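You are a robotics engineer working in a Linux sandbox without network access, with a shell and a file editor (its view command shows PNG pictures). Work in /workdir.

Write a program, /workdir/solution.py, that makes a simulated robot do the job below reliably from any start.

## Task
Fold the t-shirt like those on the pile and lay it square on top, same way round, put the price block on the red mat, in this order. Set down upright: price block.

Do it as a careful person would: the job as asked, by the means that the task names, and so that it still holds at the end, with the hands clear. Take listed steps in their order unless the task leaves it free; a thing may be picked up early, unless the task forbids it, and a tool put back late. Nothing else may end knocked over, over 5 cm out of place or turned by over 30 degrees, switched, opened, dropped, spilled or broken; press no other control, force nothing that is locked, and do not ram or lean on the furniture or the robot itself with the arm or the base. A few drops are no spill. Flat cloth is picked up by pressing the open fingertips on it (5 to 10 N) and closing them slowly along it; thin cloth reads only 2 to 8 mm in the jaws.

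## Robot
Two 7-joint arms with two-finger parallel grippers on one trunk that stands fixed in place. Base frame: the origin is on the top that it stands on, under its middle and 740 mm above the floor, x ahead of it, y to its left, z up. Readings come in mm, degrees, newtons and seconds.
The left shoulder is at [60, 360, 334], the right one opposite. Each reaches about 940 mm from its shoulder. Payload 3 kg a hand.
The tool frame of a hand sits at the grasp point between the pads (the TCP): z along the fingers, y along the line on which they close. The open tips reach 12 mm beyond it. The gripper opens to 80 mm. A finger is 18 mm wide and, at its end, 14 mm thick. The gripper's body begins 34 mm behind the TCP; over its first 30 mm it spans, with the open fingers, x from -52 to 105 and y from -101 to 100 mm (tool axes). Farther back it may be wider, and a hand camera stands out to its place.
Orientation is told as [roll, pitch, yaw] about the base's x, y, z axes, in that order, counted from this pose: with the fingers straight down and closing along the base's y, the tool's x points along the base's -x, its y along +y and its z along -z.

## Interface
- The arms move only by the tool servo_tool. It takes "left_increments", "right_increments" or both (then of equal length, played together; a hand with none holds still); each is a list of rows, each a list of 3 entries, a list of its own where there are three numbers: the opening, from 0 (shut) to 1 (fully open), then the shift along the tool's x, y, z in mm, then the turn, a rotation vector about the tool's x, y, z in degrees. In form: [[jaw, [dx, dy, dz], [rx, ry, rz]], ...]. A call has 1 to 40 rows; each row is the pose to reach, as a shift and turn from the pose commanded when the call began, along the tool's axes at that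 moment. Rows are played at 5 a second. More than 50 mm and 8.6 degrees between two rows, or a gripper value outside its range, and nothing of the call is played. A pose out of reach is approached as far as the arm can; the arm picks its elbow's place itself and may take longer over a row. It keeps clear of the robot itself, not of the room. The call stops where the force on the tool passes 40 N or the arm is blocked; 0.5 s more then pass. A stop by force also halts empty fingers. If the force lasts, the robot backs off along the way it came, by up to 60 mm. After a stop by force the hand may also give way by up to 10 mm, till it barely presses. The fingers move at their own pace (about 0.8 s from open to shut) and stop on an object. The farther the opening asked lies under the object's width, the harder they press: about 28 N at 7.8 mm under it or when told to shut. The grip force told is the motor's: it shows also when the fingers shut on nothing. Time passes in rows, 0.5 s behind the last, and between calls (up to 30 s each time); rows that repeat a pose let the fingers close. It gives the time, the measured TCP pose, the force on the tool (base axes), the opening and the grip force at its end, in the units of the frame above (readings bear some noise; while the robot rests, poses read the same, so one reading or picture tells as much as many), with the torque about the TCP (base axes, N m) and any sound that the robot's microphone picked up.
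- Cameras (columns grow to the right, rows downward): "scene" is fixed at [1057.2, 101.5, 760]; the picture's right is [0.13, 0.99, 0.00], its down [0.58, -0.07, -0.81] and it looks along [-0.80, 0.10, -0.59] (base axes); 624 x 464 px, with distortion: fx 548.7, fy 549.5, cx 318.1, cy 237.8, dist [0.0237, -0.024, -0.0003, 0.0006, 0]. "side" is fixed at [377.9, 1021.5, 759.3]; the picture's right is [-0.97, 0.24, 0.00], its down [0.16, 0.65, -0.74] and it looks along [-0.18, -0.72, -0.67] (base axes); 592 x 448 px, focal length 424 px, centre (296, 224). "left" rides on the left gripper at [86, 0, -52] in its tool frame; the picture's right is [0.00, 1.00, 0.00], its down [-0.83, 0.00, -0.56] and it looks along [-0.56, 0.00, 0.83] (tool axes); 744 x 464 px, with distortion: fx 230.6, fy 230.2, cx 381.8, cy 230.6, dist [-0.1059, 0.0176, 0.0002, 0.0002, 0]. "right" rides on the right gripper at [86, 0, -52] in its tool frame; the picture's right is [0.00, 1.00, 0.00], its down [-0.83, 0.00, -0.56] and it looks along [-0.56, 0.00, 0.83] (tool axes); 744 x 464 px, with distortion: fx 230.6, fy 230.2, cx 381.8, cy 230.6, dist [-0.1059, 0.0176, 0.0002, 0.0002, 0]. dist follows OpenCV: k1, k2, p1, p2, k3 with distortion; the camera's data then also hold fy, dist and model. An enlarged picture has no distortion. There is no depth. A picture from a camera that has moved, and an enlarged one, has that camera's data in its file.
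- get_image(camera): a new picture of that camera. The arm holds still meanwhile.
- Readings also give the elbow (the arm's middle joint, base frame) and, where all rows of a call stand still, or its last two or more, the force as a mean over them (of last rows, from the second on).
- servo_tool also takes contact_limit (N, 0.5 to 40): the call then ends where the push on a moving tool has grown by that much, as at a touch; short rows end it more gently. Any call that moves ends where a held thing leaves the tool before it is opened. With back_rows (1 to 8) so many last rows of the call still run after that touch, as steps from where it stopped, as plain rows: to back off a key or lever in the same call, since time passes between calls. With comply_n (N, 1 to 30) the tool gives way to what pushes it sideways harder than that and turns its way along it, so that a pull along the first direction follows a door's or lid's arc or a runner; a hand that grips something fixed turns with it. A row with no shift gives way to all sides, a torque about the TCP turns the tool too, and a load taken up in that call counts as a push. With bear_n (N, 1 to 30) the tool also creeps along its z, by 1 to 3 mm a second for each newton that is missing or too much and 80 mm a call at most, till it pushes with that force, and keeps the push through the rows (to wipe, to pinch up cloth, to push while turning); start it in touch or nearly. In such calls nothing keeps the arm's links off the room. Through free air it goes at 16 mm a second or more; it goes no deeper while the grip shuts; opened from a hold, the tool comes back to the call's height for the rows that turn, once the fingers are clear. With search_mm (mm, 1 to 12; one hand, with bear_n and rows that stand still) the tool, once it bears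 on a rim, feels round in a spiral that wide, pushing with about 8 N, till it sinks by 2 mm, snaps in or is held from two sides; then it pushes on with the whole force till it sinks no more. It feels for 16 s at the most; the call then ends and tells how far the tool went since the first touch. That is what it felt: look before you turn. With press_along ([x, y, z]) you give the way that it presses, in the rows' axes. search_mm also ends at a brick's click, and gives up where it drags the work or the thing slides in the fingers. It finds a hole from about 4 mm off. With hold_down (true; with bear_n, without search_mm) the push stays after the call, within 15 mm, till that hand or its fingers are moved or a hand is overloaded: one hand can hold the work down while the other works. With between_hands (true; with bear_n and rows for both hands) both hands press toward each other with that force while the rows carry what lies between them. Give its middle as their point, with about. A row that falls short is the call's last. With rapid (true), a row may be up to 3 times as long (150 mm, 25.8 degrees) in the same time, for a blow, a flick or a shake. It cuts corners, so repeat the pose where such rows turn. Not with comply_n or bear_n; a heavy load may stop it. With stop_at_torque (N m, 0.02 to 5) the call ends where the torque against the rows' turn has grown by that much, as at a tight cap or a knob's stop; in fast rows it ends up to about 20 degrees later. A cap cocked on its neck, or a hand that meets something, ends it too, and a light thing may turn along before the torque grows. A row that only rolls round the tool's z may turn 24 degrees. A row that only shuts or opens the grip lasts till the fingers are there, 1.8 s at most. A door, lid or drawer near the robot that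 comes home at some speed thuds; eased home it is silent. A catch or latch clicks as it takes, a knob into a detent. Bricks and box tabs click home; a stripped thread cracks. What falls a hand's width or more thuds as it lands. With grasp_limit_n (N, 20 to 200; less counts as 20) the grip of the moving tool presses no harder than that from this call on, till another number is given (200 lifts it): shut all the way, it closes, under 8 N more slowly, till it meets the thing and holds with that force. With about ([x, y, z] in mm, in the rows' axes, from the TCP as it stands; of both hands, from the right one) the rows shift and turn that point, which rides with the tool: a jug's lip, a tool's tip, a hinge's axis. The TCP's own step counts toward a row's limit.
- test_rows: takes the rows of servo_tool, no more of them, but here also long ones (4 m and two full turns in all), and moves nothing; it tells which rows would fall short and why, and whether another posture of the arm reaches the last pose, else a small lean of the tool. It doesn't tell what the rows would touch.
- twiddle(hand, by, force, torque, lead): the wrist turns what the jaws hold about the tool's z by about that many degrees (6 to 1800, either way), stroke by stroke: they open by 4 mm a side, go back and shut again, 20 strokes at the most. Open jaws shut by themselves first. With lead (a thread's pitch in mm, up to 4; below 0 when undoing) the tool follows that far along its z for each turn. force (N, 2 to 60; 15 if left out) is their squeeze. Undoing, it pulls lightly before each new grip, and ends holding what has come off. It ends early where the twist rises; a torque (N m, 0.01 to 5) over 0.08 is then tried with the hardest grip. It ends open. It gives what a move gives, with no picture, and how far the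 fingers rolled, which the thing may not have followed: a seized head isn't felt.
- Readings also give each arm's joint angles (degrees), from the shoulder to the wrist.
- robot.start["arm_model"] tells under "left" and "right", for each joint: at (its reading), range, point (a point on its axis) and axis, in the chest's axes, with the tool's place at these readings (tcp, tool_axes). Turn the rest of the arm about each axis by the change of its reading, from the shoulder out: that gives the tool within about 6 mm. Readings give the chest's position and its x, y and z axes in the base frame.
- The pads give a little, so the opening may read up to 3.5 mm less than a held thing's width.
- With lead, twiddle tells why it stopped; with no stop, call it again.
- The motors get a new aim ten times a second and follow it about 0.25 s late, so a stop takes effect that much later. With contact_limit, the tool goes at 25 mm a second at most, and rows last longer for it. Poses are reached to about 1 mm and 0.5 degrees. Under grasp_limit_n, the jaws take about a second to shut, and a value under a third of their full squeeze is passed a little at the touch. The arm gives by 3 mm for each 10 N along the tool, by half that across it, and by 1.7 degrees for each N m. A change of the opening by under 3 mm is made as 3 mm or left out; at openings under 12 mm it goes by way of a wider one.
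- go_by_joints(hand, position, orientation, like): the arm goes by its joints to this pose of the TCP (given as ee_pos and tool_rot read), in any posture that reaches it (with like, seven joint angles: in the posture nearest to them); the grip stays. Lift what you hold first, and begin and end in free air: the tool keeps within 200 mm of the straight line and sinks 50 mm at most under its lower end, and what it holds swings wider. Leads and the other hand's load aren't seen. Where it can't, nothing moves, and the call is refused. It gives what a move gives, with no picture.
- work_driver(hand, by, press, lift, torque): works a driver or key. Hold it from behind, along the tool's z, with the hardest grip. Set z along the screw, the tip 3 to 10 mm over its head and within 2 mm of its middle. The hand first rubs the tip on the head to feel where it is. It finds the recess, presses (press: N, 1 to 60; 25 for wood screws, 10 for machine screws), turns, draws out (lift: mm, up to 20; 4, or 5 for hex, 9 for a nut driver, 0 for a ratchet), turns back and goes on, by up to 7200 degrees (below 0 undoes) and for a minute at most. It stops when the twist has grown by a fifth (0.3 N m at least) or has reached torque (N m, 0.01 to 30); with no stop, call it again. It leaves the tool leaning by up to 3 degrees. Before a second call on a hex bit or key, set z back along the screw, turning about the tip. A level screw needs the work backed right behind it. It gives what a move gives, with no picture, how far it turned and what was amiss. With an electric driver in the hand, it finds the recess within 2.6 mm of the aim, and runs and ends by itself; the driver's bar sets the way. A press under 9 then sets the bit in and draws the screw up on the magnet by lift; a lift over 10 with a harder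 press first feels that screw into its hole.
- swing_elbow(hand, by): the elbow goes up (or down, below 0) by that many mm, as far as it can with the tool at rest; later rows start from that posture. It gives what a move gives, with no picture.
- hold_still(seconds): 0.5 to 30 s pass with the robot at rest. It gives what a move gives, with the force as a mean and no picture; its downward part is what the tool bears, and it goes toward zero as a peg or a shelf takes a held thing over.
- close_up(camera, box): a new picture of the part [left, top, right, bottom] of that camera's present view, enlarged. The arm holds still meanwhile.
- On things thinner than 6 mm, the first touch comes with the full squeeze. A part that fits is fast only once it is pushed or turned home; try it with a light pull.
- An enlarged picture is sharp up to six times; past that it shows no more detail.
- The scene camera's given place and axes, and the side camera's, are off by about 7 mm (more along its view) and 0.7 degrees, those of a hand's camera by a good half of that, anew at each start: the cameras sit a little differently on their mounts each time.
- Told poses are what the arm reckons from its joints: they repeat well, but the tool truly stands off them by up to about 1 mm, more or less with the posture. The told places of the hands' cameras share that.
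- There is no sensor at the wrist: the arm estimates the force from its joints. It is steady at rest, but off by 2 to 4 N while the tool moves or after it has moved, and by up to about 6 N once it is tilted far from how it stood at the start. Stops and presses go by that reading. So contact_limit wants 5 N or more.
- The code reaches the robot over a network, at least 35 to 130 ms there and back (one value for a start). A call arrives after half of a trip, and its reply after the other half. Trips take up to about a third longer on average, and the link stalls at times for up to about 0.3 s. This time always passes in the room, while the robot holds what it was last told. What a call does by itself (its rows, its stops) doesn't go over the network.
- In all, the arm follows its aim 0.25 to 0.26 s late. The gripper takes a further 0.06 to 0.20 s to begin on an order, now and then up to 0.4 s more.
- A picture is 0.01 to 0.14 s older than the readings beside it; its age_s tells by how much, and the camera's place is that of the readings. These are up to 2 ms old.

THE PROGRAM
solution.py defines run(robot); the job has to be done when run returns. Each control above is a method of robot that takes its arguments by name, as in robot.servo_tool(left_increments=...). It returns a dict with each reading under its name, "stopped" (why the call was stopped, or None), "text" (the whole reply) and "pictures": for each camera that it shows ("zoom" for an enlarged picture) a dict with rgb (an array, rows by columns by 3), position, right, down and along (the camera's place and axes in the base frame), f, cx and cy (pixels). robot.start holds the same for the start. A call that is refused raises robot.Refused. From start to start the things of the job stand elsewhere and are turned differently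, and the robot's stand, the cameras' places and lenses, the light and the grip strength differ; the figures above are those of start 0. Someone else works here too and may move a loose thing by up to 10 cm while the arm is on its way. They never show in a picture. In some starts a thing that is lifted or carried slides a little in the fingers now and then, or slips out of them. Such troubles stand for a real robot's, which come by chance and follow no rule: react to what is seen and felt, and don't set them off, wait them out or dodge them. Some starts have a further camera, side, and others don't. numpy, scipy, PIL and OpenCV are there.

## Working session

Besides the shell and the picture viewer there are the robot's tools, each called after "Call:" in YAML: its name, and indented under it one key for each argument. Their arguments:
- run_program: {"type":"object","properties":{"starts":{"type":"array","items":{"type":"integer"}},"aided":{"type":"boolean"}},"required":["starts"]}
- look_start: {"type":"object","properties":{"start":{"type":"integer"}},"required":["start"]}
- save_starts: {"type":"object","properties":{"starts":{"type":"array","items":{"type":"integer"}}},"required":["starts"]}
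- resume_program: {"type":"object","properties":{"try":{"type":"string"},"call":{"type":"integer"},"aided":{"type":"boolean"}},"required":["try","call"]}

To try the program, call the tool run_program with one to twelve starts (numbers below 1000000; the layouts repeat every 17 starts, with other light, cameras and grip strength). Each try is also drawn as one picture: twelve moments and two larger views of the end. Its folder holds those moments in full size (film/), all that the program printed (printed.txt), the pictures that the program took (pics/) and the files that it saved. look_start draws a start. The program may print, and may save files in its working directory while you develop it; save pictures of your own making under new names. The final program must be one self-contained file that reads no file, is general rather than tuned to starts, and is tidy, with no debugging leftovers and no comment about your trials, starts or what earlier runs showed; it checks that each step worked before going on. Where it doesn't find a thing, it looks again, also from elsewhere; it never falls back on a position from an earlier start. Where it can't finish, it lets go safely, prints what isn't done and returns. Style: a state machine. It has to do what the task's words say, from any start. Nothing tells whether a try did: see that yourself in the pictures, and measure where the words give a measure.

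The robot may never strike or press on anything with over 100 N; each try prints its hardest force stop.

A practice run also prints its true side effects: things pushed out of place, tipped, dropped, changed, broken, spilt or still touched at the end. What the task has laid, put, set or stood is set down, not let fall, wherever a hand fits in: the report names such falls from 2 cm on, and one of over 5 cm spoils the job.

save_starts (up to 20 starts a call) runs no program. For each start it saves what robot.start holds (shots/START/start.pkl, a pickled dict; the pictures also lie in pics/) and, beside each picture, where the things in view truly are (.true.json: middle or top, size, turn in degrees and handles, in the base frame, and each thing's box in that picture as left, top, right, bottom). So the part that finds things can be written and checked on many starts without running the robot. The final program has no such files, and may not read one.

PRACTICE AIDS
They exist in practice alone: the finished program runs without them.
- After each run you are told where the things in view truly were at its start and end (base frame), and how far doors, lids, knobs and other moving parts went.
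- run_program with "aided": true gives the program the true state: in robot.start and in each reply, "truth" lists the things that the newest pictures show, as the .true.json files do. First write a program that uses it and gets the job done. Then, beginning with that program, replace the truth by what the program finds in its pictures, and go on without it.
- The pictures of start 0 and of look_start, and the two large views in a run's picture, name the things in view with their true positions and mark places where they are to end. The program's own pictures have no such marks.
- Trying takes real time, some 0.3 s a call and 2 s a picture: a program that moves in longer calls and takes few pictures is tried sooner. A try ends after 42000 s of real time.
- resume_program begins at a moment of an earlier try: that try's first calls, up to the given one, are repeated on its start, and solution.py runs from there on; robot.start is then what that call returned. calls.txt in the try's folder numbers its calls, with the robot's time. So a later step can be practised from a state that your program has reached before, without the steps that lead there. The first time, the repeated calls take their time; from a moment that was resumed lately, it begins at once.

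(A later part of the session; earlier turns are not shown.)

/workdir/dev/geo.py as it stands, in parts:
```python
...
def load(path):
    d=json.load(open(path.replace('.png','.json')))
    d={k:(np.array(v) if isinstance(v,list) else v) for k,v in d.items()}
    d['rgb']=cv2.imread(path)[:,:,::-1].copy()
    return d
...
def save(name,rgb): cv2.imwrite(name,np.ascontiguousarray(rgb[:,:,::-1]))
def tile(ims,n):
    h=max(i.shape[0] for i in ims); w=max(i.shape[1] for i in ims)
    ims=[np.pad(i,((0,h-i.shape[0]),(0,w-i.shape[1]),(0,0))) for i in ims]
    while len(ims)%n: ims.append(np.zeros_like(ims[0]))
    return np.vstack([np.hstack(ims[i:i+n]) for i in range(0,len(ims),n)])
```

```bash
cd /workdir; cat src/20_body.py
```

```text
# ---------------------------------------------------------------------------- motion

class Way:
    """A waypoint of one hand. What is left out stays as it was; `step` is the travel per row."""

    def __init__(self, position=None, axes=None, jaw=None, step=45.0, rows=1):
        self.position = None if position is None else np.array(position, float)
        self.axes, self.jaw, self.step, self.rows = axes, jaw, step, rows


def tip_at(point, axes, **more):
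    """The waypoint that brings the fingertips to a point."""
    return Way(point - FINGERTIP * axes[:, 2], axes, **more)


def filled(ways, start):
    """The waypoints that follow `start`, with nothing left out."""
    full, position, axes, jaw = [], start.position, start.axes, start.jaw
    for way in ways:
        position = position if way.position is None else way.position
        axes = axes if way.axes is None else way.axes
        jaw = jaw if way.jaw is None else way.jaw
        full.append(Way(position, axes, jaw, way.step, way.rows))
    return full


def rows_needed(a, b, step=None, spin=7.5):
    angle = np.degrees(Rotation.from_matrix(a.axes.T @ b.axes).magnitude())
    return int(np.ceil(max(np.linalg.norm(b.position - a.position) / (step or b.step), angle / spin, 1)))


def sampled(ways, counts):
    """Positions, axes and openings of the rows that lead through the waypoints, from the first on."""
    positions, axes, jaws = [], [], []
    for a, b, count in zip(ways, ways[1:], counts):
        share = np.arange(1, count + 1)[:, None] / count
        twist = Rotation.from_matrix(a.axes.T @ b.axes).as_rotvec()
        positions.append(a.position + share * (b.position - a.position))
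        axes.append(a.axes @ Rotation.from_rotvec(share * twist).as_matrix())
        jaws += [b.jaw] * count
    return np.concatenate(positions), np.concatenate(axes), jaws


Ranking = collections.namedtuple("Ranking", "option postures clearance cost")


class Plan:
    """For each hand that takes part: the option chosen, its waypoints and the postures along them."""

    def __init__(self, option, ways, postures, clearance):
        self.option, self.ways, self.postures, self.clearance = option, ways, postures, clearance

    def part(self, first, last=None):
        return {hand: ways[first:last] for hand, ways in self.ways.items()}


class Body:
    """The robot's two arms: readings, planned moves and pictures."""

    AMPLE, TIGHTEST = 35.0, -14.0  # clearances; the spheres stand out beyond the arms, so a little overlap is safe

    def __init__(self, robot):
        self.robot = robot
        self.reading = dict(robot.start)
        chest = np.array(self.reading["chest position"], float)
        self.arms = {h: Arm(robot.start["arm_model"][h], chest, self.reading["chest axes"]) for h in HANDS}
        self.room = Room(self.arms)
        self.jaw = {h: 1.0 if self.gap(h) > 20 else 0.0 for h in HANDS}
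        self.aim = {h: None for h in HANDS}

    def position(self, hand):
        return np.array(self.reading[hand + "_ee_pos"], float)

    def axes(self, hand):
        roll, pitch, yaw = self.reading[hand + "_tool_rot"]
        return tool(yaw, pitch, roll)

    def posture(self, hand):
        return np.array(self.reading[hand + "_joint angles"], float)

    def gap(self, hand):
        return self.reading[hand + "_finger_gap"]

    def grip(self, hand):
        return self.reading[hand + "_grip_force"]

    def here(self, hand):
        """The pose last commanded; after a stop, the measured one."""
        position, axes = self.aim[hand] or (self.position(hand), self.axes(hand))
        return Way(position, axes, self.jaw[hand])

    def call(self, control, **arguments):
        try:
            reply = getattr(self.robot, control)(**arguments)
        except self.robot.Refused as refusal:
            raise NoRoom("the robot refused a call: %s" % refusal) from None
        self.reading.update(reply)
        return reply

    def holds(self, hand):
        """Whether the fingers were told to shut and have something between them."""
        return self.jaw[hand] == 0 and 0.6 < self.gap(hand) < 65

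    def move(self, ways, may_stop=False, **options):
        """Plays the hands' waypoints in step with each other. Tells whether they were played to the end."""
        length = max(len(w) for w in ways.values())
        full = {}
        for hand, given in ways.items():
            now = self.here(hand)
            full[hand] = [now] + filled(list(given) + [Way()] * (length - len(given)), now)
        counts = [max(max(rows_needed(w[k], w[k + 1]), w[k + 1].rows) for w in full.values()) for k in range(length)]
        paths = {hand: sampled(w, counts) for hand, w in full.items()}
        for first in range(0, sum(counts), 40):
            rows, part = {}, slice(first, first + 40)
            for hand, (positions, axes, jaws) in paths.items():
                now = self.here(hand)
                shifts = (positions[part] - now.position) @ now.axes
                turns = Rotation.from_matrix(now.axes.T @ axes[part]).as_rotvec(degrees=True)
                rows[hand + "_increments"] = [[float(j), s.tolist(), t.tolist()]
                                              for j, s, t in zip(jaws[part], shifts, turns)]
            stopped = self.call("servo_tool", **rows, **options)["stopped"]
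            for hand, (positions, axes, jaws) in paths.items():
                self.aim[hand], self.jaw[hand] = (positions[part][-1], axes[part][-1]), jaws[part][-1]
            if "bear_n" not in options and max(np.linalg.norm(self.aim[h][0] - self.position(h)) for h in paths) > 15:
                stopped = stopped or "a hand fell short of its pose"
            if stopped or "bear_n" in options:
                self.aim.update(dict.fromkeys(paths))
            if stopped and not may_stop:
                raise Setback(stopped)
            if stopped:
                return False
        return True

    def spin_by(self, hand, angle, rows):
        """Turns a tool that points down about the vertical, in longer rows than other turns may take."""
        now = self.here(hand)
        sense = now.axes[2, 2]
        shares = list(np.arange(1, rows + 1) / rows) + [1.0] * 4
        increments = [[float(now.jaw), [0, 0, 0], [0, 0, float(np.sign(sense) * angle * share)]] for share in shares]
        self.aim[hand] = None
        stopped = self.call("servo_tool", **{hand + "_increments": increments})["stopped"]
        if stopped:
            raise Setback(stopped)

    def plan(self, options, costs=None, placed=()):
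        """Picks, for each hand, the list of waypoints and the posture that keep clearest.

        Hands in `placed` go on from where they are; the others begin at their first waypoint in any posture.
        A hand that takes no part is reckoned to be at rest, unless it holds something or the others are placed.
        """
        full = {}
        for hand, lists in options.items():
            now = self.here(hand)
            full[hand] = [filled(([now] if hand in placed else ways[:1]) + list(ways), now) for ways in lists]
        every = [ways for lists in full.values() for ways in lists]
        counts = [max(rows_needed(w[k], w[k + 1], 40.0, 15.0) for w in every) for k in range(len(every[0]) - 1)]
        ranked = {}
        for hand in HANDS:
            if hand in full:
                ranked[hand] = self._rank(hand, full[hand], counts, (costs or {}).get(hand), hand in placed)
            else:
                still = self.posture(hand) if placed or self.holds(hand) else self.rest_posture(hand)
                postures = np.tile(still, (1, sum(counts), 1))
                ranked[hand] = Ranking([None], postures, np.array([self.AMPLE]), np.zeros(1))
        pairs = [self._partner(ranked, "left", k, 60) for k in range(len(ranked["left"].cost[:60]))]
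        _, clearance, picks = max(pairs, key=lambda pair: pair[0])
        for hand in HANDS * 2:
            _, clearance, picks = self._partner(ranked, hand, picks[hand], 400)
        if clearance < self.TIGHTEST:
            raise NoRoom("the arms have no room for the move")
        option = {hand: ranked[hand].option[picks[hand]] for hand in options}
        return Plan(option, {hand: options[hand][option[hand]] for hand in options},
                    {hand: ranked[hand].postures[picks[hand]] for hand in options}, clearance)

    def _rank(self, hand, lists, counts, costs, placed):
        """One arm's paths through each list of waypoints, from each posture that it may begin in; the best first."""
        arm = self.arms[hand]
        paths = [sampled(ways, counts) for ways in lists]
        seeds = self.posture(hand)[None] if placed else arm.seeds(lists[0][0].position)
        index = np.repeat(np.arange(len(lists)), len(seeds))
        positions, axes = np.array([p[0] for p in paths])[index], np.array([p[1] for p in paths])[index]
        q = np.tile(seeds, (len(lists), 1))
        if not placed:
            q, _ = arm.solve(q, positions[:, 0], axes[:, 0])
        postures, miss = arm.follow(q, positions, axes)
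        clear = self.room.clearance(hand, postures.reshape(-1, 7)).reshape(len(index), -1).min(1)
        jerk = np.abs(np.diff(postures, axis=1)).max((1, 2), initial=0.0)
        clear = np.minimum(clear, self.AMPLE) - np.where(miss > 3, 50 + miss, 0) - 2 * np.maximum(jerk - 18, 0)
        cost = 0.02 * np.abs(postures[:, 0] - self.posture(hand)).max(1)
        if costs is not None:
            cost = cost + np.array(costs, float)[index]
        order = np.argsort(cost - clear)
        return Ranking(index[order], postures[order], clear[order], cost[order])

    def _partner(self, ranked, hand, pick, count):
        """Of the other hand's first `count` paths, the best one to go with a path of this hand."""
        mine, theirs = ranked[hand], ranked[OTHER[hand]]
        paths = theirs.postures[:count]
        both = {hand: np.tile(mine.postures[pick], (len(paths), 1)), OTHER[hand]: paths.reshape(-1, 7)}
        apart = self.room.between(both).reshape(len(paths), -1).min(1)
        clear = np.minimum(apart, np.minimum(theirs.clearance[:count], mine.clearance[pick]))
        score = clear - theirs.cost[:count] - mine.cost[pick]
        best = np.argmax(score)
        return score[best], clear[best], {hand: pick, OTHER[hand]: best}

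    def _sweep(self, hand, a, b, other, floor, apart):
        """By how much the way by the joints between two postures is tighter than it has to be."""
        q = np.linspace(a, b, 16)
        clear = np.minimum(self.room.clearance(hand, q), 2 * (self.arms[hand].pose(q)[0][:, 2] - floor) + self.AMPLE)
        return min(clear.min() - np.clip(min(clear[0], clear[-1]), 0, 20),
                   self.room.between({hand: q, OTHER[hand]: other[None]}).min() - apart)

    def _route(self, hand, now, goal, other, apart):
        """The postures that lead from one to another with the most room, and the margin that they leave."""
        arm = self.arms[hand]
        if np.abs(goal - now).max() < 1.5:
            return 0.0, []
        ends = arm.pose(np.array([now, goal]))[0]
        floor = min(ends[:, 2].min(), 130)
        best = (self._sweep(hand, now, goal, other, floor, apart), [goal])
        if best[0] > -6:
            return best
        lifted = [arm.solve(q[None].copy(), at(p + 60 * unit(at(p[:2] - arm.base, 0)), max(p[2] + 100, 280)),
                            arm.pose(q[None])[1])[0][0] for q, p in zip((now, goal), ends)]
        rest = self.rest_posture(hand)
        for stops in ([lifted[0]], [lifted[1]], lifted, [rest], [lifted[0], rest, lifted[1]]):
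            chain = [now] + stops + [goal]
            margin = min(self._sweep(hand, a, b, other, floor, apart) for a, b in zip(chain, chain[1:]))
            if margin > best[0]:
                best = (margin, stops + [goal])
            if margin > -6:
                break
        return best

    def rest_posture(self, hand):
        """The arm straight ahead of its own base, the hand high and clear of the middle."""
        arm = self.arms[hand]
        position = at(arm.base + [400, 0], 360)
        return arm.solve(arm.seeds(position)[:1], position, tool(0))[0][0]

    def _legs(self, goals, roundabout):
        """Moves of one arm at a time that lead to the goals, in an order that leaves the arms room."""
        now = {h: self.posture(h) for h in HANDS}
        apart = min(25, *(self.room.between({h: q.get(h, now[h])[None] for h in HANDS})[0] for q in (now, goals)))
        orders = [[(a, goals.get(a)), (b, goals.get(b))] for a, b in (HANDS, HANDS[::-1])]
        orders += [[(b, self.rest_posture(b))] + order for order, b in zip(orders, HANDS[::-1])]
        orders += [[(a, self.rest_posture(a))] + order for order, a in zip(orders[2:], HANDS)]
        best = None
        for order in orders[4 if roundabout else 0:]:
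            postures, margin, legs = dict(now), 0.0, []
            for hand, goal in order:
                if goal is not None and (hand in goals or not self.holds(hand)):
                    room, stops = self._route(hand, postures[hand], goal, postures[OTHER[hand]], apart)
                    postures[hand], margin, legs = goal, min(margin, room), legs + [(hand, q) for q in stops]
            if best is None or margin > best[0]:
                best = (margin, legs)
            if margin > -6:
                break
        return best[1]

    def travel(self, goals, roundabout=False):
        """Takes arms by their joints to postures; where the robot finds no way, by way of rest."""
        for hand, q in self._legs(goals, roundabout):
            position, axes = (value[0] for value in self.arms[hand].pose(q[None]))
            self.aim[hand] = None
            try:
                stopped = self.call("go_by_joints", hand=hand, position=position.tolist(),
                                    orientation=tool_angles(axes).tolist(), like=q.tolist())["stopped"]
            except NoRoom:
                if not roundabout:
                    return self.travel(goals, True)
                stopped = not self.move({hand: [Way(position, axes)]}, may_stop=True)
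            if stopped:
                raise Setback("the %s arm was stopped on its way" % hand)

    def rest(self, *hands):
        self.travel({hand: self.rest_posture(hand) for hand in hands})

    def begin(self, plan):
        """Takes the plan's hands to its start; an empty hand that has no part in it goes to rest."""
        goals = {hand: self.rest_posture(hand) for hand in HANDS if not self.holds(hand)}
        self.travel({**goals, **{hand: postures[0] for hand, postures in plan.postures.items()}})
```

```bash
cd /workdir; cat src/10_arm.py; cat dev/seq.py; cat dev/fakeB.py; ls runs/044_start114/pics | tail -40 | tr '\n' ' '
```

```text
# ---------------------------------------------------------------------------- arm model

class Arm:
    """Kinematics and a sphere model of one arm; all methods take a batch of postures."""

    def __init__(self, model, chest, chest_axes):
        frame = np.array(chest_axes, float).T
        self.zero = np.array(model["at"], float)
        self.low, self.high = np.array(model["range"], float).T
        self.points = np.array(model["point"]) @ frame.T + chest
        self.axes = np.array([unit(a) for a in model["axis"]]) @ frame.T
        self.tcp = frame @ model["tcp"] + chest
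        self.tool_axes = Rotation.from_matrix(frame @ np.array(model["tool_axes"]).T).as_matrix()
        self.cross = np.array([np.cross(np.eye(3), a) for a in self.axes])
        self.base = self.points[0, :2]
        self._place_spheres()

    def _place_spheres(self):
        """Covers the arm and the hand with spheres, each given as (link, centre, radius)."""
        p, a = self.points, self.axes
        upper = p[2] - p[1]
        fore = a[4] * ((p[4] - p[3]) @ a[4])

        def in_tool(x, y, z):
            return self.tcp + self.tool_axes @ [x, y, z]

        spheres = [(0, at(self.base, 60), 76), (0, at(self.base - [55, 0], 20), 88), (0, at(self.base, 140), 66),
                   (1, at(self.base, 220), 72), (1, p[1] + 55 * a[1], 68), (1, p[1] - 55 * a[1], 68),
                   (2, p[1] + 0.35 * upper, 68), (2, p[1] + 0.6 * upper, 60), (3, p[1] + 0.85 * upper, 62),
                   (3, p[3] + 48 * a[3], 60), (3, p[3] - 48 * a[3], 60),
                   (4, p[4] - 0.85 * fore, 62), (4, p[4] - 0.65 * fore, 58), (5, p[4] - 0.45 * fore, 66)]
        for s in (-1, 1):
            spheres += [(5, p[4] - 0.22 * fore + s * 45 * a[5], 48), (5, p[4] + s * 42 * a[5], 56)]
        spheres += [(6, in_tool(0, 0, -245), 50), (6, in_tool(0, 0, -190), 50), (7, in_tool(0, 0, -130), 62)]
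        spheres += [(7, in_tool(0, y, -66), 34) for y in (-78, -40, 0, 40, 78)]
        spheres += [(7, in_tool(-35, 0, -55), 22), (7, in_tool(50, 0, -62), 18), (7, in_tool(88, 0, -54), 20),
                    (7, in_tool(0, 0, -18), 17)]
        self.link = np.array([s[0] for s in spheres])
        self.centres = np.array([s[1] for s in spheres])
        self.radii = np.array([s[2] for s in spheres], float)

    def _links(self, q):
        """The turn and the shift that take each link from the model's posture to the postures q."""
        angle = np.radians(q - self.zero)[:, :, None, None]
        spin = np.eye(3) + np.sin(angle) * self.cross + (1 - np.cos(angle)) * (self.cross @ self.cross)
        shift = self.points - np.einsum("njab,jb->nja", spin, self.points)
        rot, pos = np.empty((len(q), 8, 3, 3)), np.zeros((len(q), 8, 3))
        rot[:, 0] = np.eye(3)
        for j in range(7):
            pos[:, j + 1] = pos[:, j] + np.einsum("nab,nb->na", rot[:, j], shift[:, j])
            rot[:, j + 1] = rot[:, j] @ spin[:, j]
        return rot, pos

    def pose(self, q):
        rot, pos = self._links(q)
        return rot[:, 7] @ self.tcp + pos[:, 7], rot[:, 7] @ self.tool_axes

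    def spheres(self, q):
        rot, pos = self._links(q)
        return np.einsum("nsab,sb->nsa", rot[:, self.link], self.centres) + pos[:, self.link]

    def step(self, q, position, axes, limit=25.0):
        """One least-squares step toward a pose, as the servo takes it; also gives the miss before it."""
        rot, pos = self._links(q)
        tcp = rot[:, 7] @ self.tcp + pos[:, 7]
        joint_axes = np.einsum("njab,jb->nja", rot[:, :7], self.axes)
        joint_points = np.einsum("njab,jb->nja", rot[:, :7], self.points) + pos[:, :7]
        jac = np.concatenate([np.cross(joint_axes, tcp[:, None] - joint_points) / 300, joint_axes], 2)
        twist = Rotation.from_matrix(axes @ (rot[:, 7] @ self.tool_axes).transpose(0, 2, 1)).as_rotvec()
        error = np.concatenate([(position - tcp) / 300, twist], 1)
        gram = jac.transpose(0, 2, 1) @ jac + 1e-4 * np.eye(6)
        dq = np.degrees(jac @ np.linalg.solve(gram, error[:, :, None]))[:, :, 0]
        dq *= np.minimum(1, limit / (np.abs(dq).max(1, keepdims=True) + 1e-9))
        return np.clip(q + dq, self.low, self.high), 300 * np.linalg.norm(error, axis=1)

    def seeds(self, position):
        """Postures from which to search for a pose: the elbow up, and swung to either side."""
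        sign = np.sign(self.axes[0, 2])
        bearing = sign * heading(position[:2] - self.base)
        return np.array([[bearing + swing, -15, -swing, 135, wrist, 55, -45] for swing, wrist in
                         ((0, 0), (-30, 0), (30, 0), (-60, 0), (60, 0), (-30, 70), (30, -70))], float)

    def solve(self, q, position, axes):
        """Postures that reach the poses, found from the postures q, and by how much they miss."""
        q = np.clip(q, self.low, self.high)
        now = self.pose(q)[1]
        local = now.transpose(0, 2, 1) @ axes
        roll = np.degrees(np.arctan2(local[:, 1, 0] - local[:, 0, 1], local[:, 0, 0] + local[:, 1, 1]))
        middle = (self.low[6] + self.high[6]) / 2
        q[:, 6] = middle + wrap(q[:, 6] + roll * np.sign(self.axes[6] @ self.tool_axes[:, 2]) - middle)
        for _ in range(14):
            q, miss = self.step(q, position, axes)
        return q, miss

    def follow(self, q, positions, axes):
        """Postures along paths of poses (batch by row), and the worst miss on each."""
        postures = []
        for k in range(positions.shape[1]):
            q, _ = self.step(q, positions[:, k], axes[:, k])
            q, _ = self.step(q, positions[:, k], axes[:, k])
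            postures.append(q)
        postures = np.stack(postures, 1)
        reached = self.pose(postures.reshape(-1, 7))[0].reshape(positions.shape)
        return postures, np.linalg.norm(reached - positions, axis=2).max(1)


def distances(a, b):
    """Between all points of two sets, for a batch of such pairs."""
    square = (a ** 2).sum(2)[:, :, None] + (b ** 2).sum(2)[:, None] - 2 * a @ b.transpose(0, 2, 1)
    return np.sqrt(np.maximum(square, 0))


class Room:
    """Clearances of the arms from themselves, the trunk, the walls, the table and the pile."""

    TRUNK = np.array([[0, 0, 15, 46], [25, 0, 80, 32], [-20, 0, 80, 36], [-75, 0, 80, 36]]
                     + [[-0.22 * z, 0, z, 22] for z in range(120, 1000, 40)], float)

    def __init__(self, arms):
        self.arms = arms
        self.back_wall = -200.0
        self.pile, self.pile_top = None, 0.0
        self.front_edge = np.inf

    def clearance(self, hand, q):
        """Least free distance of each posture; near a joint's limit, a degree counts as 3 mm."""
        arm = self.arms[hand]
        centres, radii = arm.spheres(q), arm.radii
        moving, wrist = arm.link >= 2, arm.link >= 5
        c, r = centres[:, moving], radii[moving]
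        over_table = np.hypot(np.maximum(c[:, :, 0] - self.front_edge, 0), np.maximum(c[:, :, 2], 0))
        gaps = [(distances(c, self.TRUNK[None, :, :3]) - r[:, None] - self.TRUNK[:, 3]).min((1, 2)),
                (c[:, :, 0] - r).min(1) - self.back_wall,
                (c[:, :, 1] - r).min(1) - WORKSPACE_SIDES[0],
                WORKSPACE_SIDES[1] - (c[:, :, 1] + r).max(1),
                3 * (over_table - r)[:, :-1].min(1),
                3 * np.minimum(q - arm.low, arm.high - q).min(1)]
        foot = arm.link <= 1
        gaps.append((distances(centres[:, wrist], centres[:, foot]) - radii[wrist, None] - radii[foot]).min((1, 2)))
        if self.pile is not None:
            outside = np.dstack([np.abs(self.pile.local(c[:, :, :2])) - [FOLDED_LENGTH / 2, FOLDED_WIDTH / 2],
                                 c[:, :, 2] - self.pile_top])
            gaps.append(2 * (np.linalg.norm(np.maximum(outside, 0), axis=2) - r).min(1))
        return np.min(gaps, 0)

    def between(self, q):
        """Least free distance between the two arms, beyond the margin that the robot itself keeps."""
        left, right = self.arms["left"], self.arms["right"]
        a, b = left.spheres(q["left"]), right.spheres(q["right"])
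        return (distances(a, b) - left.radii[:, None] - right.radii).min((1, 2)) - 20


"""seq.py RUNDIR CAM x0 y0 x1 y1 scale cols: crops of one camera's pictures"""
import sys,glob,os
from geo import *
d,cam=sys.argv[1:3]; x0,y0,x1,y1=map(int,sys.argv[3:7]); k=float(sys.argv[7])
ims=[]
for c in cam.split(','):
  for f in sorted(glob.glob('/workdir/runs/%s/pics/*_%s.png'%(d,c))):
    if '/000_' in f: continue
    im=cv2.resize(load(f)['rgb'][y0:y1,x0:x1],None,fx=k,fy=k,interpolation=cv2.INTER_CUBIC); cv2.putText(im,os.path.basename(f)[:3],(4,16),0,0.5,(255,0,255),2); ims.append(im)
save('/tmp/s.png',tile(ims,int(sys.argv[8])))
"""fakeB.py N: the pile states with made-up sightings, to check the kinematics"""
from fake import *
from piles import layout
G={}; exec(open('/workdir/solution.py').read(),G); G['print']=lambda *a:print('   ',*[x for x in a if isinstance(x,(str,int,dict))]) if a[0]=='PLAN' and (a[2]<18 or a[1]=='square_shirt') else 0; g=type('g',(),G)
n=int(sys.argv[1]); L=layout(n or 17); os.chdir('/tmp'); edge=L['red mat']['top'][0]+85
f=Fake(G,n); f.room.front_edge=edge; job=g.Job(f); job.edge=job.body.room.front_edge=edge
def rect(c,a,l,w):
    v=g.direction(a); u=g.leftward(v); return g.Box(np.array([np.array(c)+i*l/2*v+j*w/2*u for i,j in ((1,1),(1,-1),(-1,-1),(-1,1))]),a)
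job.pile=job.home=pile=g.Slab(L['pile']['centre'][:2],L['pile']['yaw']-90,42); W=dict(slab=pile,block=rect(L['price block']['centre'][:2],L['price block']['yaw'],56,28))
py=float(sys.argv[2]) if len(sys.argv)>2 else 10
G['find_slab']=lambda p,e,base,near=None: W['slab'] if base else g.Slab(near-[3,0],0,0)
G['find_sun']=lambda p,e,z,near:rect(near,0,5,5)
G['find_covered_slab']=lambda p,e,s:s
G['find_block']=lambda *a:W['block']; G['find_mat']=lambda *a:rect(L['red mat']['top'][:2],90,100,70)
pk=rect((edge+27-109,py),4,218,172); pk.sun=np.array([10,2]); pk.sun_to_fold=99; pk.sides=np.array([-80,80]); job.packet=pk; job.mat=G['find_mat']()
def check_packet(): return job.load_tray
job.check_packet=check_packet
offs=iter([[-42,0],[-44,3],[8,0]]); job.shirt_offset=lambda s:np.array(next(offs))
gap=job.body.gap
mv=job.body.move
def move(w,may_stop=False,**o):
    r=mv(w,may_stop,**o); return False if o.get('contact_limit')==7 else r
job.body.move=move
def fakegap(h):
    fr=sys._getframe(1)
    return 13 if fr.f_code.co_name=='ferry' else fr.f_locals['width'] if fr.f_code.co_name=='move_block' else gap(h)
job.body.gap=fakegap
mb=job.move_block
def move_block(b,goal,l): print('    block ->',goal.round()); mb(b,goal,l); W['block']=rect(goal,90,56,28)
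job.move_block=move_block
state=job.clear_front; k=0
print('LAYOUT',n)
try:
  while state:
    name=state.__name__; state=state()
    if name=='slide_tray_out': W['slab']=g.Slab(pile.point(42),pile.angle,42)
except g.Setback as e: print('    SETBACK',state.__name__,e)
209_side.json 209_side.png 210_left.json 210_left.png 213_scene.json 213_scene.png 214_side.json 214_side.png 216_scene.json 216_scene.png 217_side.json 217_side.png 219_scene.json 219_scene.png 220_side.json 220_side.png 225_left.json 225_left.png 226_scene.json 226_scene.png 227_side.json 227_side.png 229_left.json 229_left.png 232_scene.json 232_scene.png 233_side.json 233_side.png 235_scene.json 235_scene.png 236_side.json 236_side.png 238_scene.json 238_scene.png 239_side.json 239_side.png 244_scene.json 244_scene.png 245_side.json 245_side.png 
```

```bash
cd /workdir; ls runs/044_start114/pics | grep scene.png | tr '\n' ' '; cd dev; python3 - <<'E'
from geo import *
import glob
fs=sorted(glob.glob('/workdir/runs/044_start114/pics/*_scene.png'))[1:5]
ims=[cv2.resize(load(f)['rgb'][240:400,330:530],None,fx=3.5,fy=3.5,interpolation=cv2.INTER_CUBIC) for f in fs]
save('/tmp/s.png',tile(ims,2))
E
```

```text
000_scene.png 170_scene.png 176_scene.png 179_scene.png 182_scene.png 189_scene.png 195_scene.png 198_scene.png 201_scene.png 208_scene.png 213_scene.png 216_scene.png 219_scene.png 226_scene.png 232_scene.png 235_scene.png 238_scene.png 244_scene.png 
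```

View /tmp/s.png

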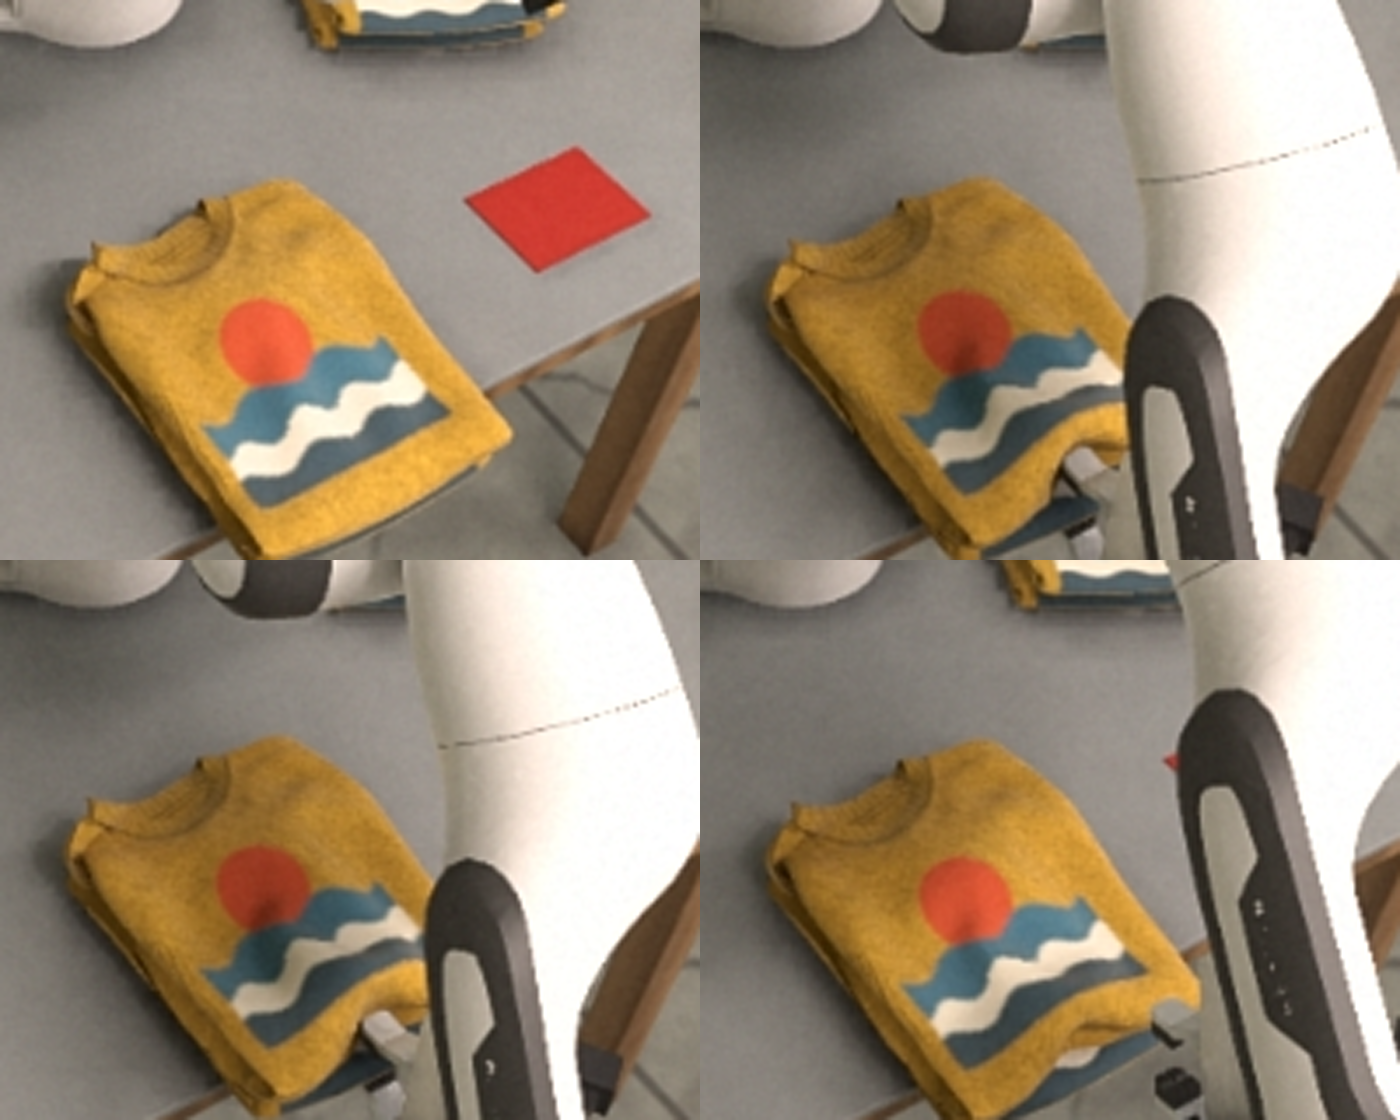

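```bash
cd /workdir/dev; cat finals.py; cat ends.py | head -40; python3 finals.py 044 2>&1 | tail -15
```

```text
"""finals.py RUN...: the overhead views on the tray and on the pile"""
import sys,glob,os,re
from geo import *
from spreads import calls
rows=[]
for run in sys.argv[1:]:
  for d in sorted(glob.glob('/workdir/runs/%s*'%run)):
    txt=open(d+'/dev.txt').read()
    cs=calls(d); idx=[n for n,c in enumerate(cs) if c[0]=='get_image' and c[1]['camera']=='left']
    fs=[f for f in sorted(glob.glob(d+'/pics/*_left.png')) if '/000_' not in f]
    if len(fs)!=len(idx): print(d,'mismatch'); continue
    a=re.findall(r'STATE return_tray call (\d+)',txt); b=re.findall(r'STATE put_block call (\d+)',txt)
    ims=[]
    for ns,z in ((a,45),(b,88)):
        if not ns: continue
        k=max(i for i,n in enumerate(idx) if n<int(ns[0])); p=load(fs[k]); t=[t for t in cs[idx[k]][2].get('truth',[]) if t['name']=='yellow t-shirt']
        c=np.array(t[0]['centre'][:2]) if t else p['position'][:2]-[25,0]; res=1.0; x0,y0=c-160
        im=ortho(p,x0,x0+320,y0,y0+320,z,res); cv2.putText(im,d.split('/')[-1].replace('_start',' ')+(' top %d'%t[0]['top_z'] if t else ''),(4,16),0,0.6,(255,0,255),2); ims.append(im)
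    if ims: rows.append(np.vstack(ims+[np.zeros_like(ims[0])]*(2-len(ims))))
save('/tmp/s.png',tile(rows,5))
"""ends.py RUN...: the last overhead view of the pile in final (undev) tries, with the pile's outline"""
import sys,glob,os,re
from geo import *
G={}; exec(open('/workdir/dev/final_v1.py').read(),G); g=type('g',(),G)
ims=[]
for run in sys.argv[1:]:
  for d in sorted(glob.glob('/workdir/runs/%s*'%run)):
    fs=sorted(f for f in glob.glob(d+'/pics/*_left.png') if '/000_' not in f)
    first=None
    for f in fs[:9]:
        p=load(f); s=g.find_slab(g.Picture(p),500,42)
        if s is not None and (first is None or np.linalg.norm(p['position'][:2]-s.centre)<best): first=s; best=np.linalg.norm(p['position'][:2]-s.centre)
    cand=[f for f in fs[-16:] if load(f)['position'][2]>400 and np.linalg.norm(load(f)['position'][:2]-[max(first.centre[0],170),first.centre[1]])<32]
    if not cand: print(d,'none'); continue
    p=load(cand[-1]); x0,y0=first.centre-165
    im=ortho(p,x0,x0+330,y0,y0+330,80,1.0)
    q=np.array([first.point(a*108,b*94.5) for a,b in((1,1),(1,-1),(-1,-1),(-1,1))])-[x0,y0]
    cv2.polylines(im,[q[:,::-1].round().astype(np.int32)],True,(0,255,255),1)
    cv2.putText(im,d.split('/')[-1].replace('_start',' '),(4,16),0,0.6,(255,0,255),2); ims.append(im)
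save('/tmp/s.png',tile(ims,4))
```

View /tmp/s.png

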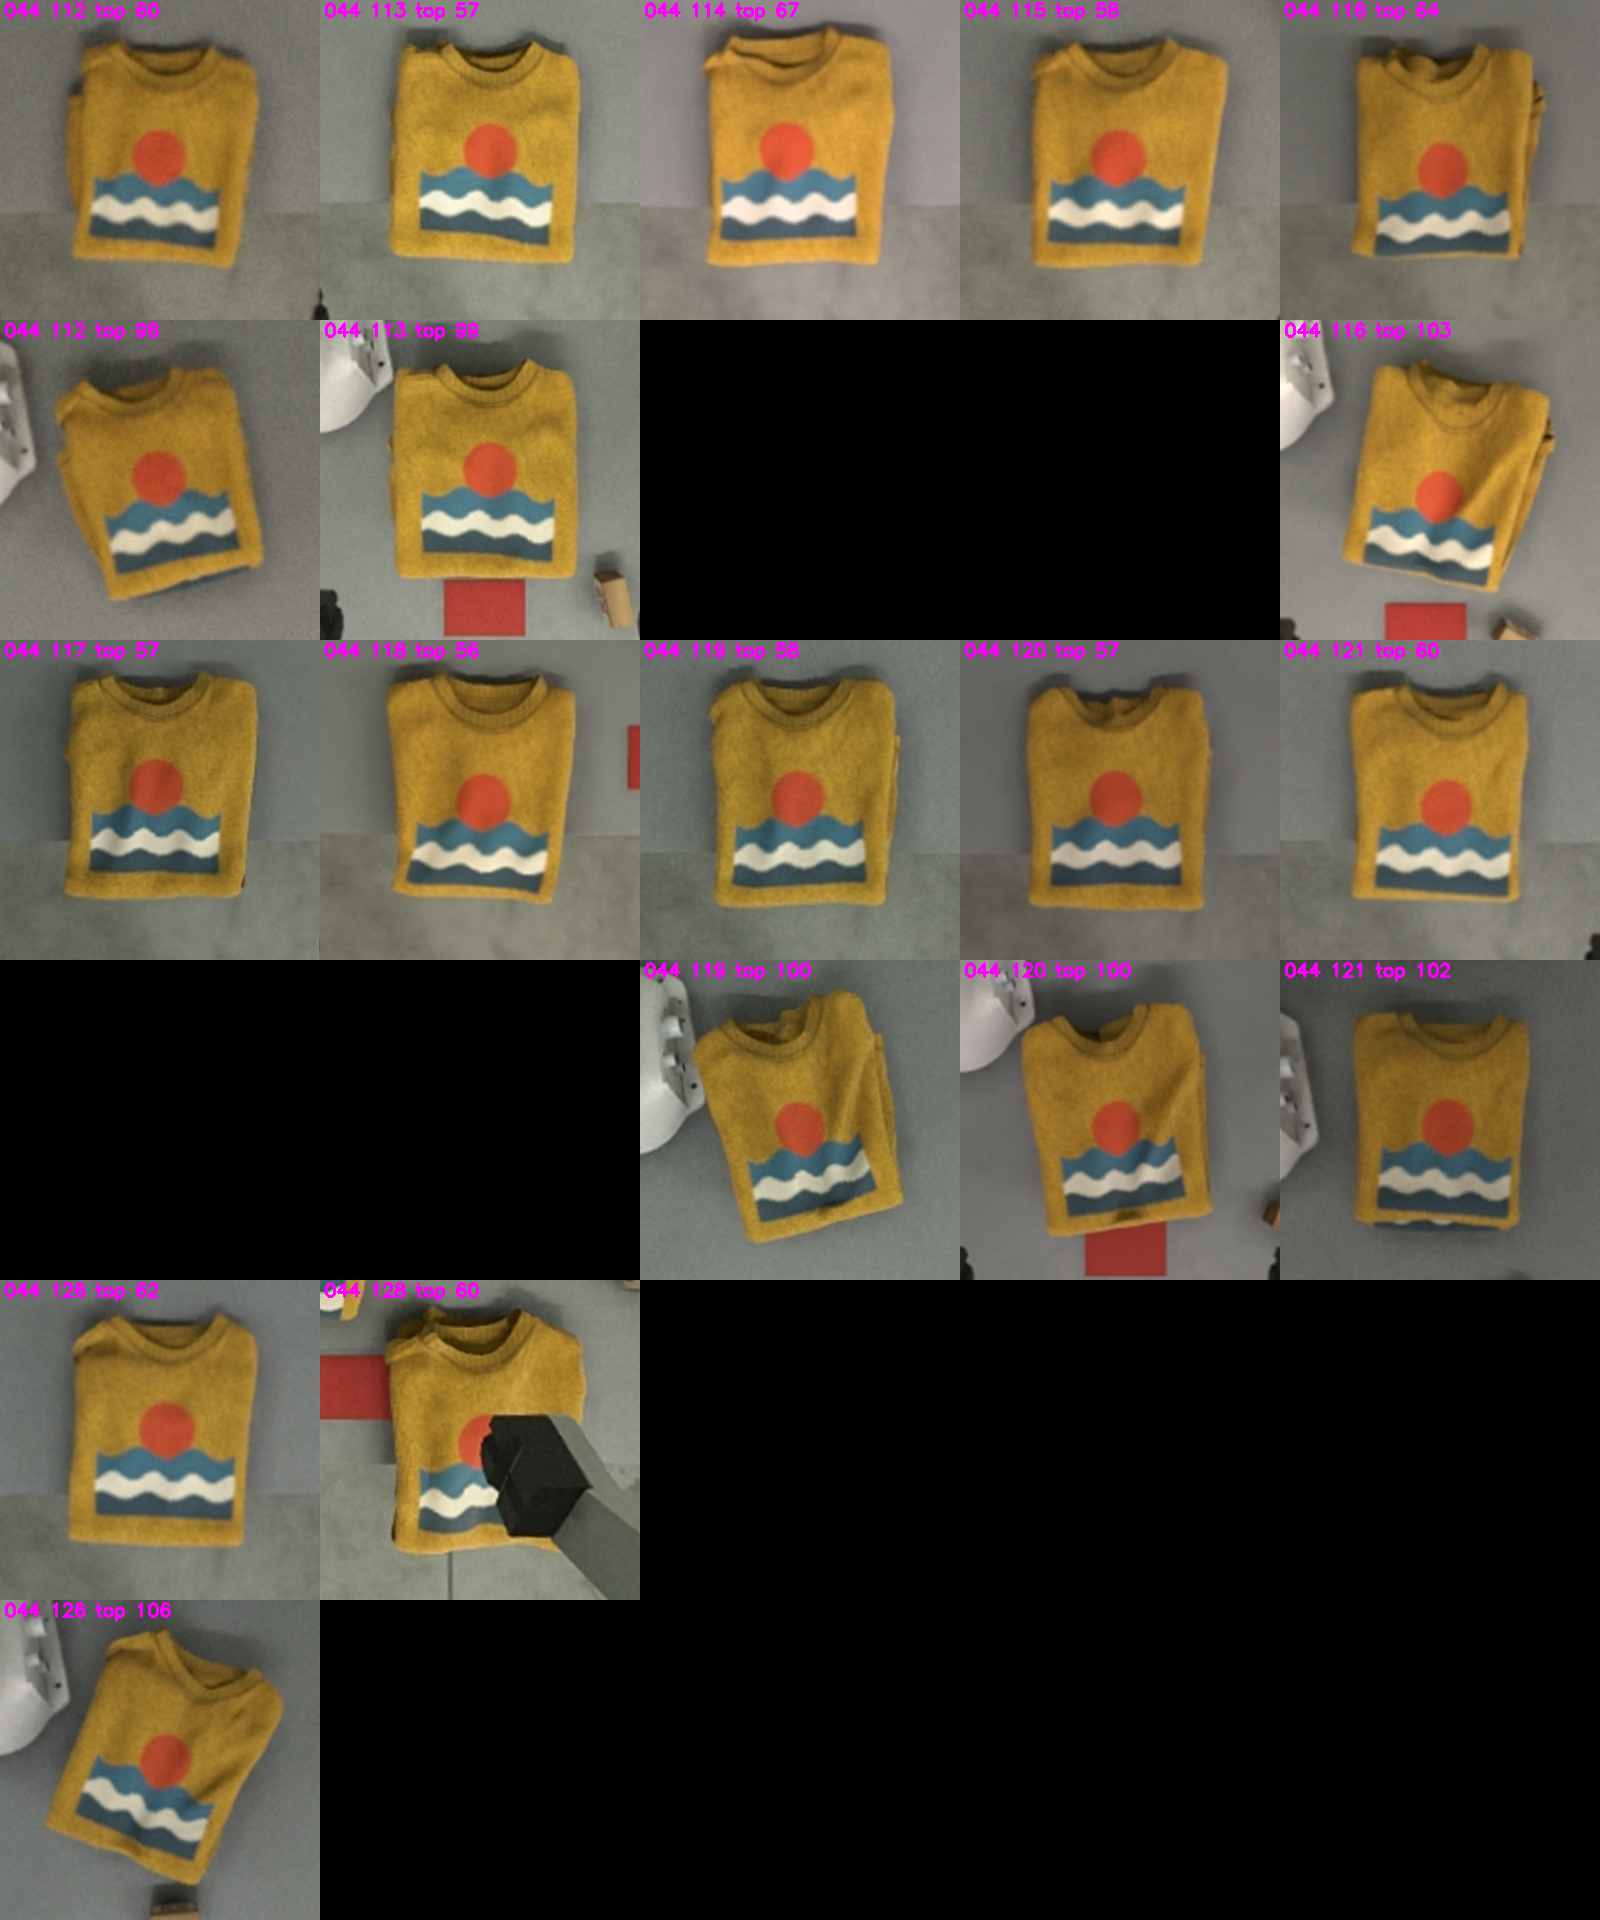

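```bash
cd /workdir; for r in 041 042 043; do echo "== $r"; cut -c1-170 runs/${r}_start109/dev.txt | grep -v '^PLAN\|^slab' | head -44; done | head -120; cat dev/resume.py
```

```text
== 041
  #1 servo t=415 (+3.6, real 19) L [572, 252, 125] [-75, 0, -90] F[-1, 0, 1] gap 80.0/0.1 
  #2 go_by t=418 (+2.9, real 2) L [464, 252, 399] [0, 34, 0] F[-2, 0, 1] gap 80.0/0.1 
== 042
  #1 servo t=415 (+3.6, real 20) L [572, 252, 126] [-75, 0, -90] F[-1, 0, 1] gap 80.0/0.1 
  #2 go_by t=418 (+2.9, real 2) L [464, 252, 398] [0, 34, 0] F[-1, 0, 1] gap 80.0/0.1 
  #4 go_by t=421 (+3.1, real 2) L [557, 252, 104] [-70, 0, -90] F[-1, 0, 2] gap 80.0/0.1 
  #5 servo t=423 (+2.4, real 1) L [536, 252, 13] [-81, 0, -90] F[0, 2, 0] gap 29.6/0.2 
  truth [[323, 242, 31], [330, 279, 29], [323, 293, 29], [348, 221, 30]] [272, 247, 32] 76 0.3
  T [413, 256, 10] y88.0 t0|
  #8 servo t=426 (+2.2, real 6) L [503, 252, 11] [-87, 0, -90] F[-1, 0, 1] gap 29.6/0.0 
  truth [[323, 242, 31], [330, 279, 29], [323, 293, 29], [348, 221, 30]] [272, 247, 32] 76 0.2
  T [413, 256, 10] y88.0 t0|
  #11 servo t=427 (+1.3, real 9) L [502, 252, 24] [-86, 0, -90] F[0, 0, 1] gap 29.7/0.3 
  #12 servo t=428 (+1.4, real 11) L [502, 252, 24] [-86, 0, -90] F[0, 0, 2] gap 13.6/29.2 
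  truth [[321, 243, 30], [328, 279, 29], [321, 293, 28], [346, 221, 31]] [270, 247, 26] 71 0.3
  T [412, 256, 17] y89.0 t4|
  #15 servo t=432 (+3.5, real 24) L [502, 252, 169] [-86, 0, -90] F[-1, 2, 0] gap 13.6/29.0 
  truth [[320, 242, 176], [326, 279, 175], [319, 293, 174], [344, 221, 177]] [268, 247, 172] 218 0.3
  T [412, 256, 163] y89.0 t4|
  #18 servo t=437 (+5.1, real 41) L [249, 518, 169] [-86, 0, -112] F[0, 0, 0] gap 13.6/29.2 
  #19 servo t=439 (+2.2, real 17) L [240, 522, 106] [-74, 0, -112] F[-1, 1, 1] gap 13.6/28.4 
  #20 servo t=444 (+5.2, real 42) L [299, 498, 178] [-50, 0, -112] F[-1, 1, 0] gap 79.8/0.0 
STATE push_tray_home call 20
  #21 go_by t=447 (+2.7, real 2) L [328, 487, 131] [0, 40, -22] F[-2, 1, 0] gap 79.8/0.1 
  #22 servo t=451 (+4.0, real 16) L [291, 501, 152] [0, 40, -22] F[-2, 0, 0] gap 79.8/0.0 
  #23 go_by t=453 (+1.8, real 1) L [212, 563, 400] [0, 34, 0] F[-2, 1, 0] gap 79.8/0.0 
offset [-41.  -3.]
  truth [[42, 585, 72], [61, 618, 70], [59, 633, 70], [58, 557, 71]] [-4, 608, 68] 114 0.3
  T [138, 566, 52] y69.0 t0| [135, 573, 31] y69.0 t0| [128, 567, 10] y66.0 t0|
== 043
  #1 servo t=415 (+3.6, real 20) L [572, 252, 125] [-75, 0, -90] F[-1, 0, 1] gap 80.0/0.1 
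  #2 go_by t=418 (+2.9, real 2) L [464, 252, 399] [0, 34, 0] F[-2, 0, 1] gap 80.0/0.1 
  #4 go_by t=421 (+3.3, real 2) L [481, 318, 108] [0, -8, -90] F[-1, -1, 1] gap 80.0/0.1 
  #5 go_by t=424 (+2.8, real 2) R [480, 187, 108] [0, -8, 90] F[0, -1, 1] gap 27.8/0.1 
  #6 servo t=426 (+1.5, real 9) L [480, 317, 52] [0, -8, -90] F[-2, 1, 2] gap 25.6/0.2 R [480, 186, 53] [0, -8, 89] F[0, 0, 3] gap 27.8/0.0 
  #7 servo t=427 (+1.8, real 19) L [480, 316, 46] [0, -8, -90] F[-2, 0, 4] gap 25.6/0.3 R [481, 187, 45] [0, -8, 90] F[1, -1, 3] gap 24.9/0.1 
  #8 servo t=429 (+1.6, real 19) L [481, 316, 44] [0, -8, -90] F[-1, 0, 4] gap 25.7/0.2 R [481, 188, 42] [0, -8, 90] F[0, -2, 4] gap 25.0/0.5 
  #9 servo t=435 (+6.4, real 101) L [481, 316, 43] [0, -8, -90] F[0, -1, 7] gap 7.0/14.4 R [481, 189, 41] [0, -8, 90] F[1, 1, 7] gap 3.6/29.3 
  #10 servo t=436 (+0.8, real 13) L [480, 316, 48] [0, -8, -90] F[0, 0, 1] gap 6.5/13.3 R [480, 188, 45] [0, -8, 90] F[1, 0, 1] gap 3.6/29.3 
  #11 servo t=439 (+3.3, real 43) L [507, 315, 111] [0, -8, -90] F[-1, 0, 0] gap 23.6/0.0 R [507, 187, 109] [0, -8, 90] F[0, 0, 1] gap 23.6/0.1 
  #12 go_by t=442 (+2.8, real 4) R [459, -361, 360] [0, 0, 0] F[1, -1, 2] gap 23.6/0.0 
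  #13 go_by t=445 (+3.0, real 2) L [456, 253, 399] [0, 34, 0] F[-1, 0, 0] gap 23.6/0.1 
  #14 servo t=447 (+1.5, real 1) L [457, 253, 399] [0, 34, 0] F[-1, 0, 0] gap 80.0/0.0 
offset [-0. -2.]
  truth [[342, 239, 35], [349, 278, 30], [344, 290, 31], [370, 219, 30]] [302, 244, 43] 76 0.3
  T [422, 256, 10] y88.0 t0|
  T [422, 256, 10] y88.0 t0|
  #18 go_by t=450 (+3.4, real 2) L [559, 252, 104] [70, 0, 90] F[-1, 1, 3] gap 80.0/0.1 
  #19 servo t=452 (+1.8, real 4) L [536, 251, 12] [81, 0, 90] F[-3, 1, 1] gap 29.6/0.0 
  truth [[342, 239, 35], [349, 278, 30], [344, 290, 31], [370, 219, 30]] [302, 244, 43] 76 0.3
  T [422, 256, 10] y88.0 t0|
  #22 servo t=454 (+2.1, real 14) L [503, 252, 10] [87, 0, 90] F[0, 1, 1] gap 29.7/0.0 
  truth [[342, 239, 34], [349, 278, 30], [343, 290, 31], [370, 219, 30]] [301, 244, 41] 76 0.2
  T [422, 256, 10] y88.0 t0|
  #25 servo t=456 (+1.5, real 10) L [502, 252, 24] [86, 0, 90] F[-3, 0, -1] gap 29.7/0.2 
  #26 servo t=457 (+1.4, real 10) L [502, 252, 24] [86, 0, 90] F[-2, 1, 0] gap 13.8/29.3 
  truth [[338, 239, 34], [345, 278, 30], [340, 290, 31], [367, 219, 32]] [294, 245, 35] 74 0.2
  T [421, 256, 17] y88.0 t4|
  #29 servo t=460 (+3.4, real 21) L [502, 252, 168] [86, 0, 90] F[-3, 1, 0] gap 13.8/29.4 
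  truth [[336, 239, 180], [344, 278, 176], [338, 290, 177], [365, 219, 178]] [293, 246, 181] 220 0.2
  T [421, 256, 163] y88.0 t4|
  #32 servo t=466 (+5.2, real 34) L [248, 518, 168] [86, 0, 68] F[-1, 1, 1] gap 13.8/29.2 
  #33 servo t=468 (+2.2, real 16) L [238, 522, 104] [74, 0, 68] F[0, 1, 2] gap 13.6/29.1 
  #34 servo t=473 (+5.5, real 41) L [298, 498, 178] [50, 0, 68] F[-1, 1, 0] gap 79.8/0.0 
STATE push_tray_home call 34
  #35 go_by t=477 (+3.4, real 2) L [328, 486, 131] [0, 40, -22] F[-2, 1, 4] gap 79.8/0.0 
  #36 servo t=481 (+4.0, real 18) L [291, 501, 152] [0, 40, -22] F[-2, 2, 1] gap 79.8/0.0 
  #37 go_by t=482 (+1.7, real 2) L [212, 563, 399] [0, 34, 0] F[-1, 0, 0] gap 79.8/0.1 
offset [-27.  -3.]
  truth [[46, 582, 75], [65, 616, 71], [64, 629, 73], [66, 553, 71]] [6, 603, 76] 115 0.3
  T [137, 566, 52] y69.0 t0| [135, 573, 31] y69.0 t0| [128, 567, 10] y66.0 t0|
def resumed(robot,start):
    k=KNOWN[start]; job=Dev(Logged(robot)); job.edge=job.body.room.front_edge=k['edge']
    job.grey={c:np.array(v) for c,v in k['grey'].items()}; job.misalignment['left']=np.array(k['mis'])
    job.pile=job.home=Slab(k['pile'][:2],k['pile'][2],42); job.tray=Slab(k['tray'][:2],k['tray'][2],0)
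    job.mat=Box(np.array(k['mat'])+np.array([[-35,-50],[35,50]]),90)
    p=job.packet=Packet.__new__(Packet)
    for n,v in k['packet'].items(): setattr(p,n,np.array(v) if isinstance(v,list) else v)
    p.along=direction(p.angle); p.across=leftward(p.along); job.undone=[STACK,PLACE]
    return job
```

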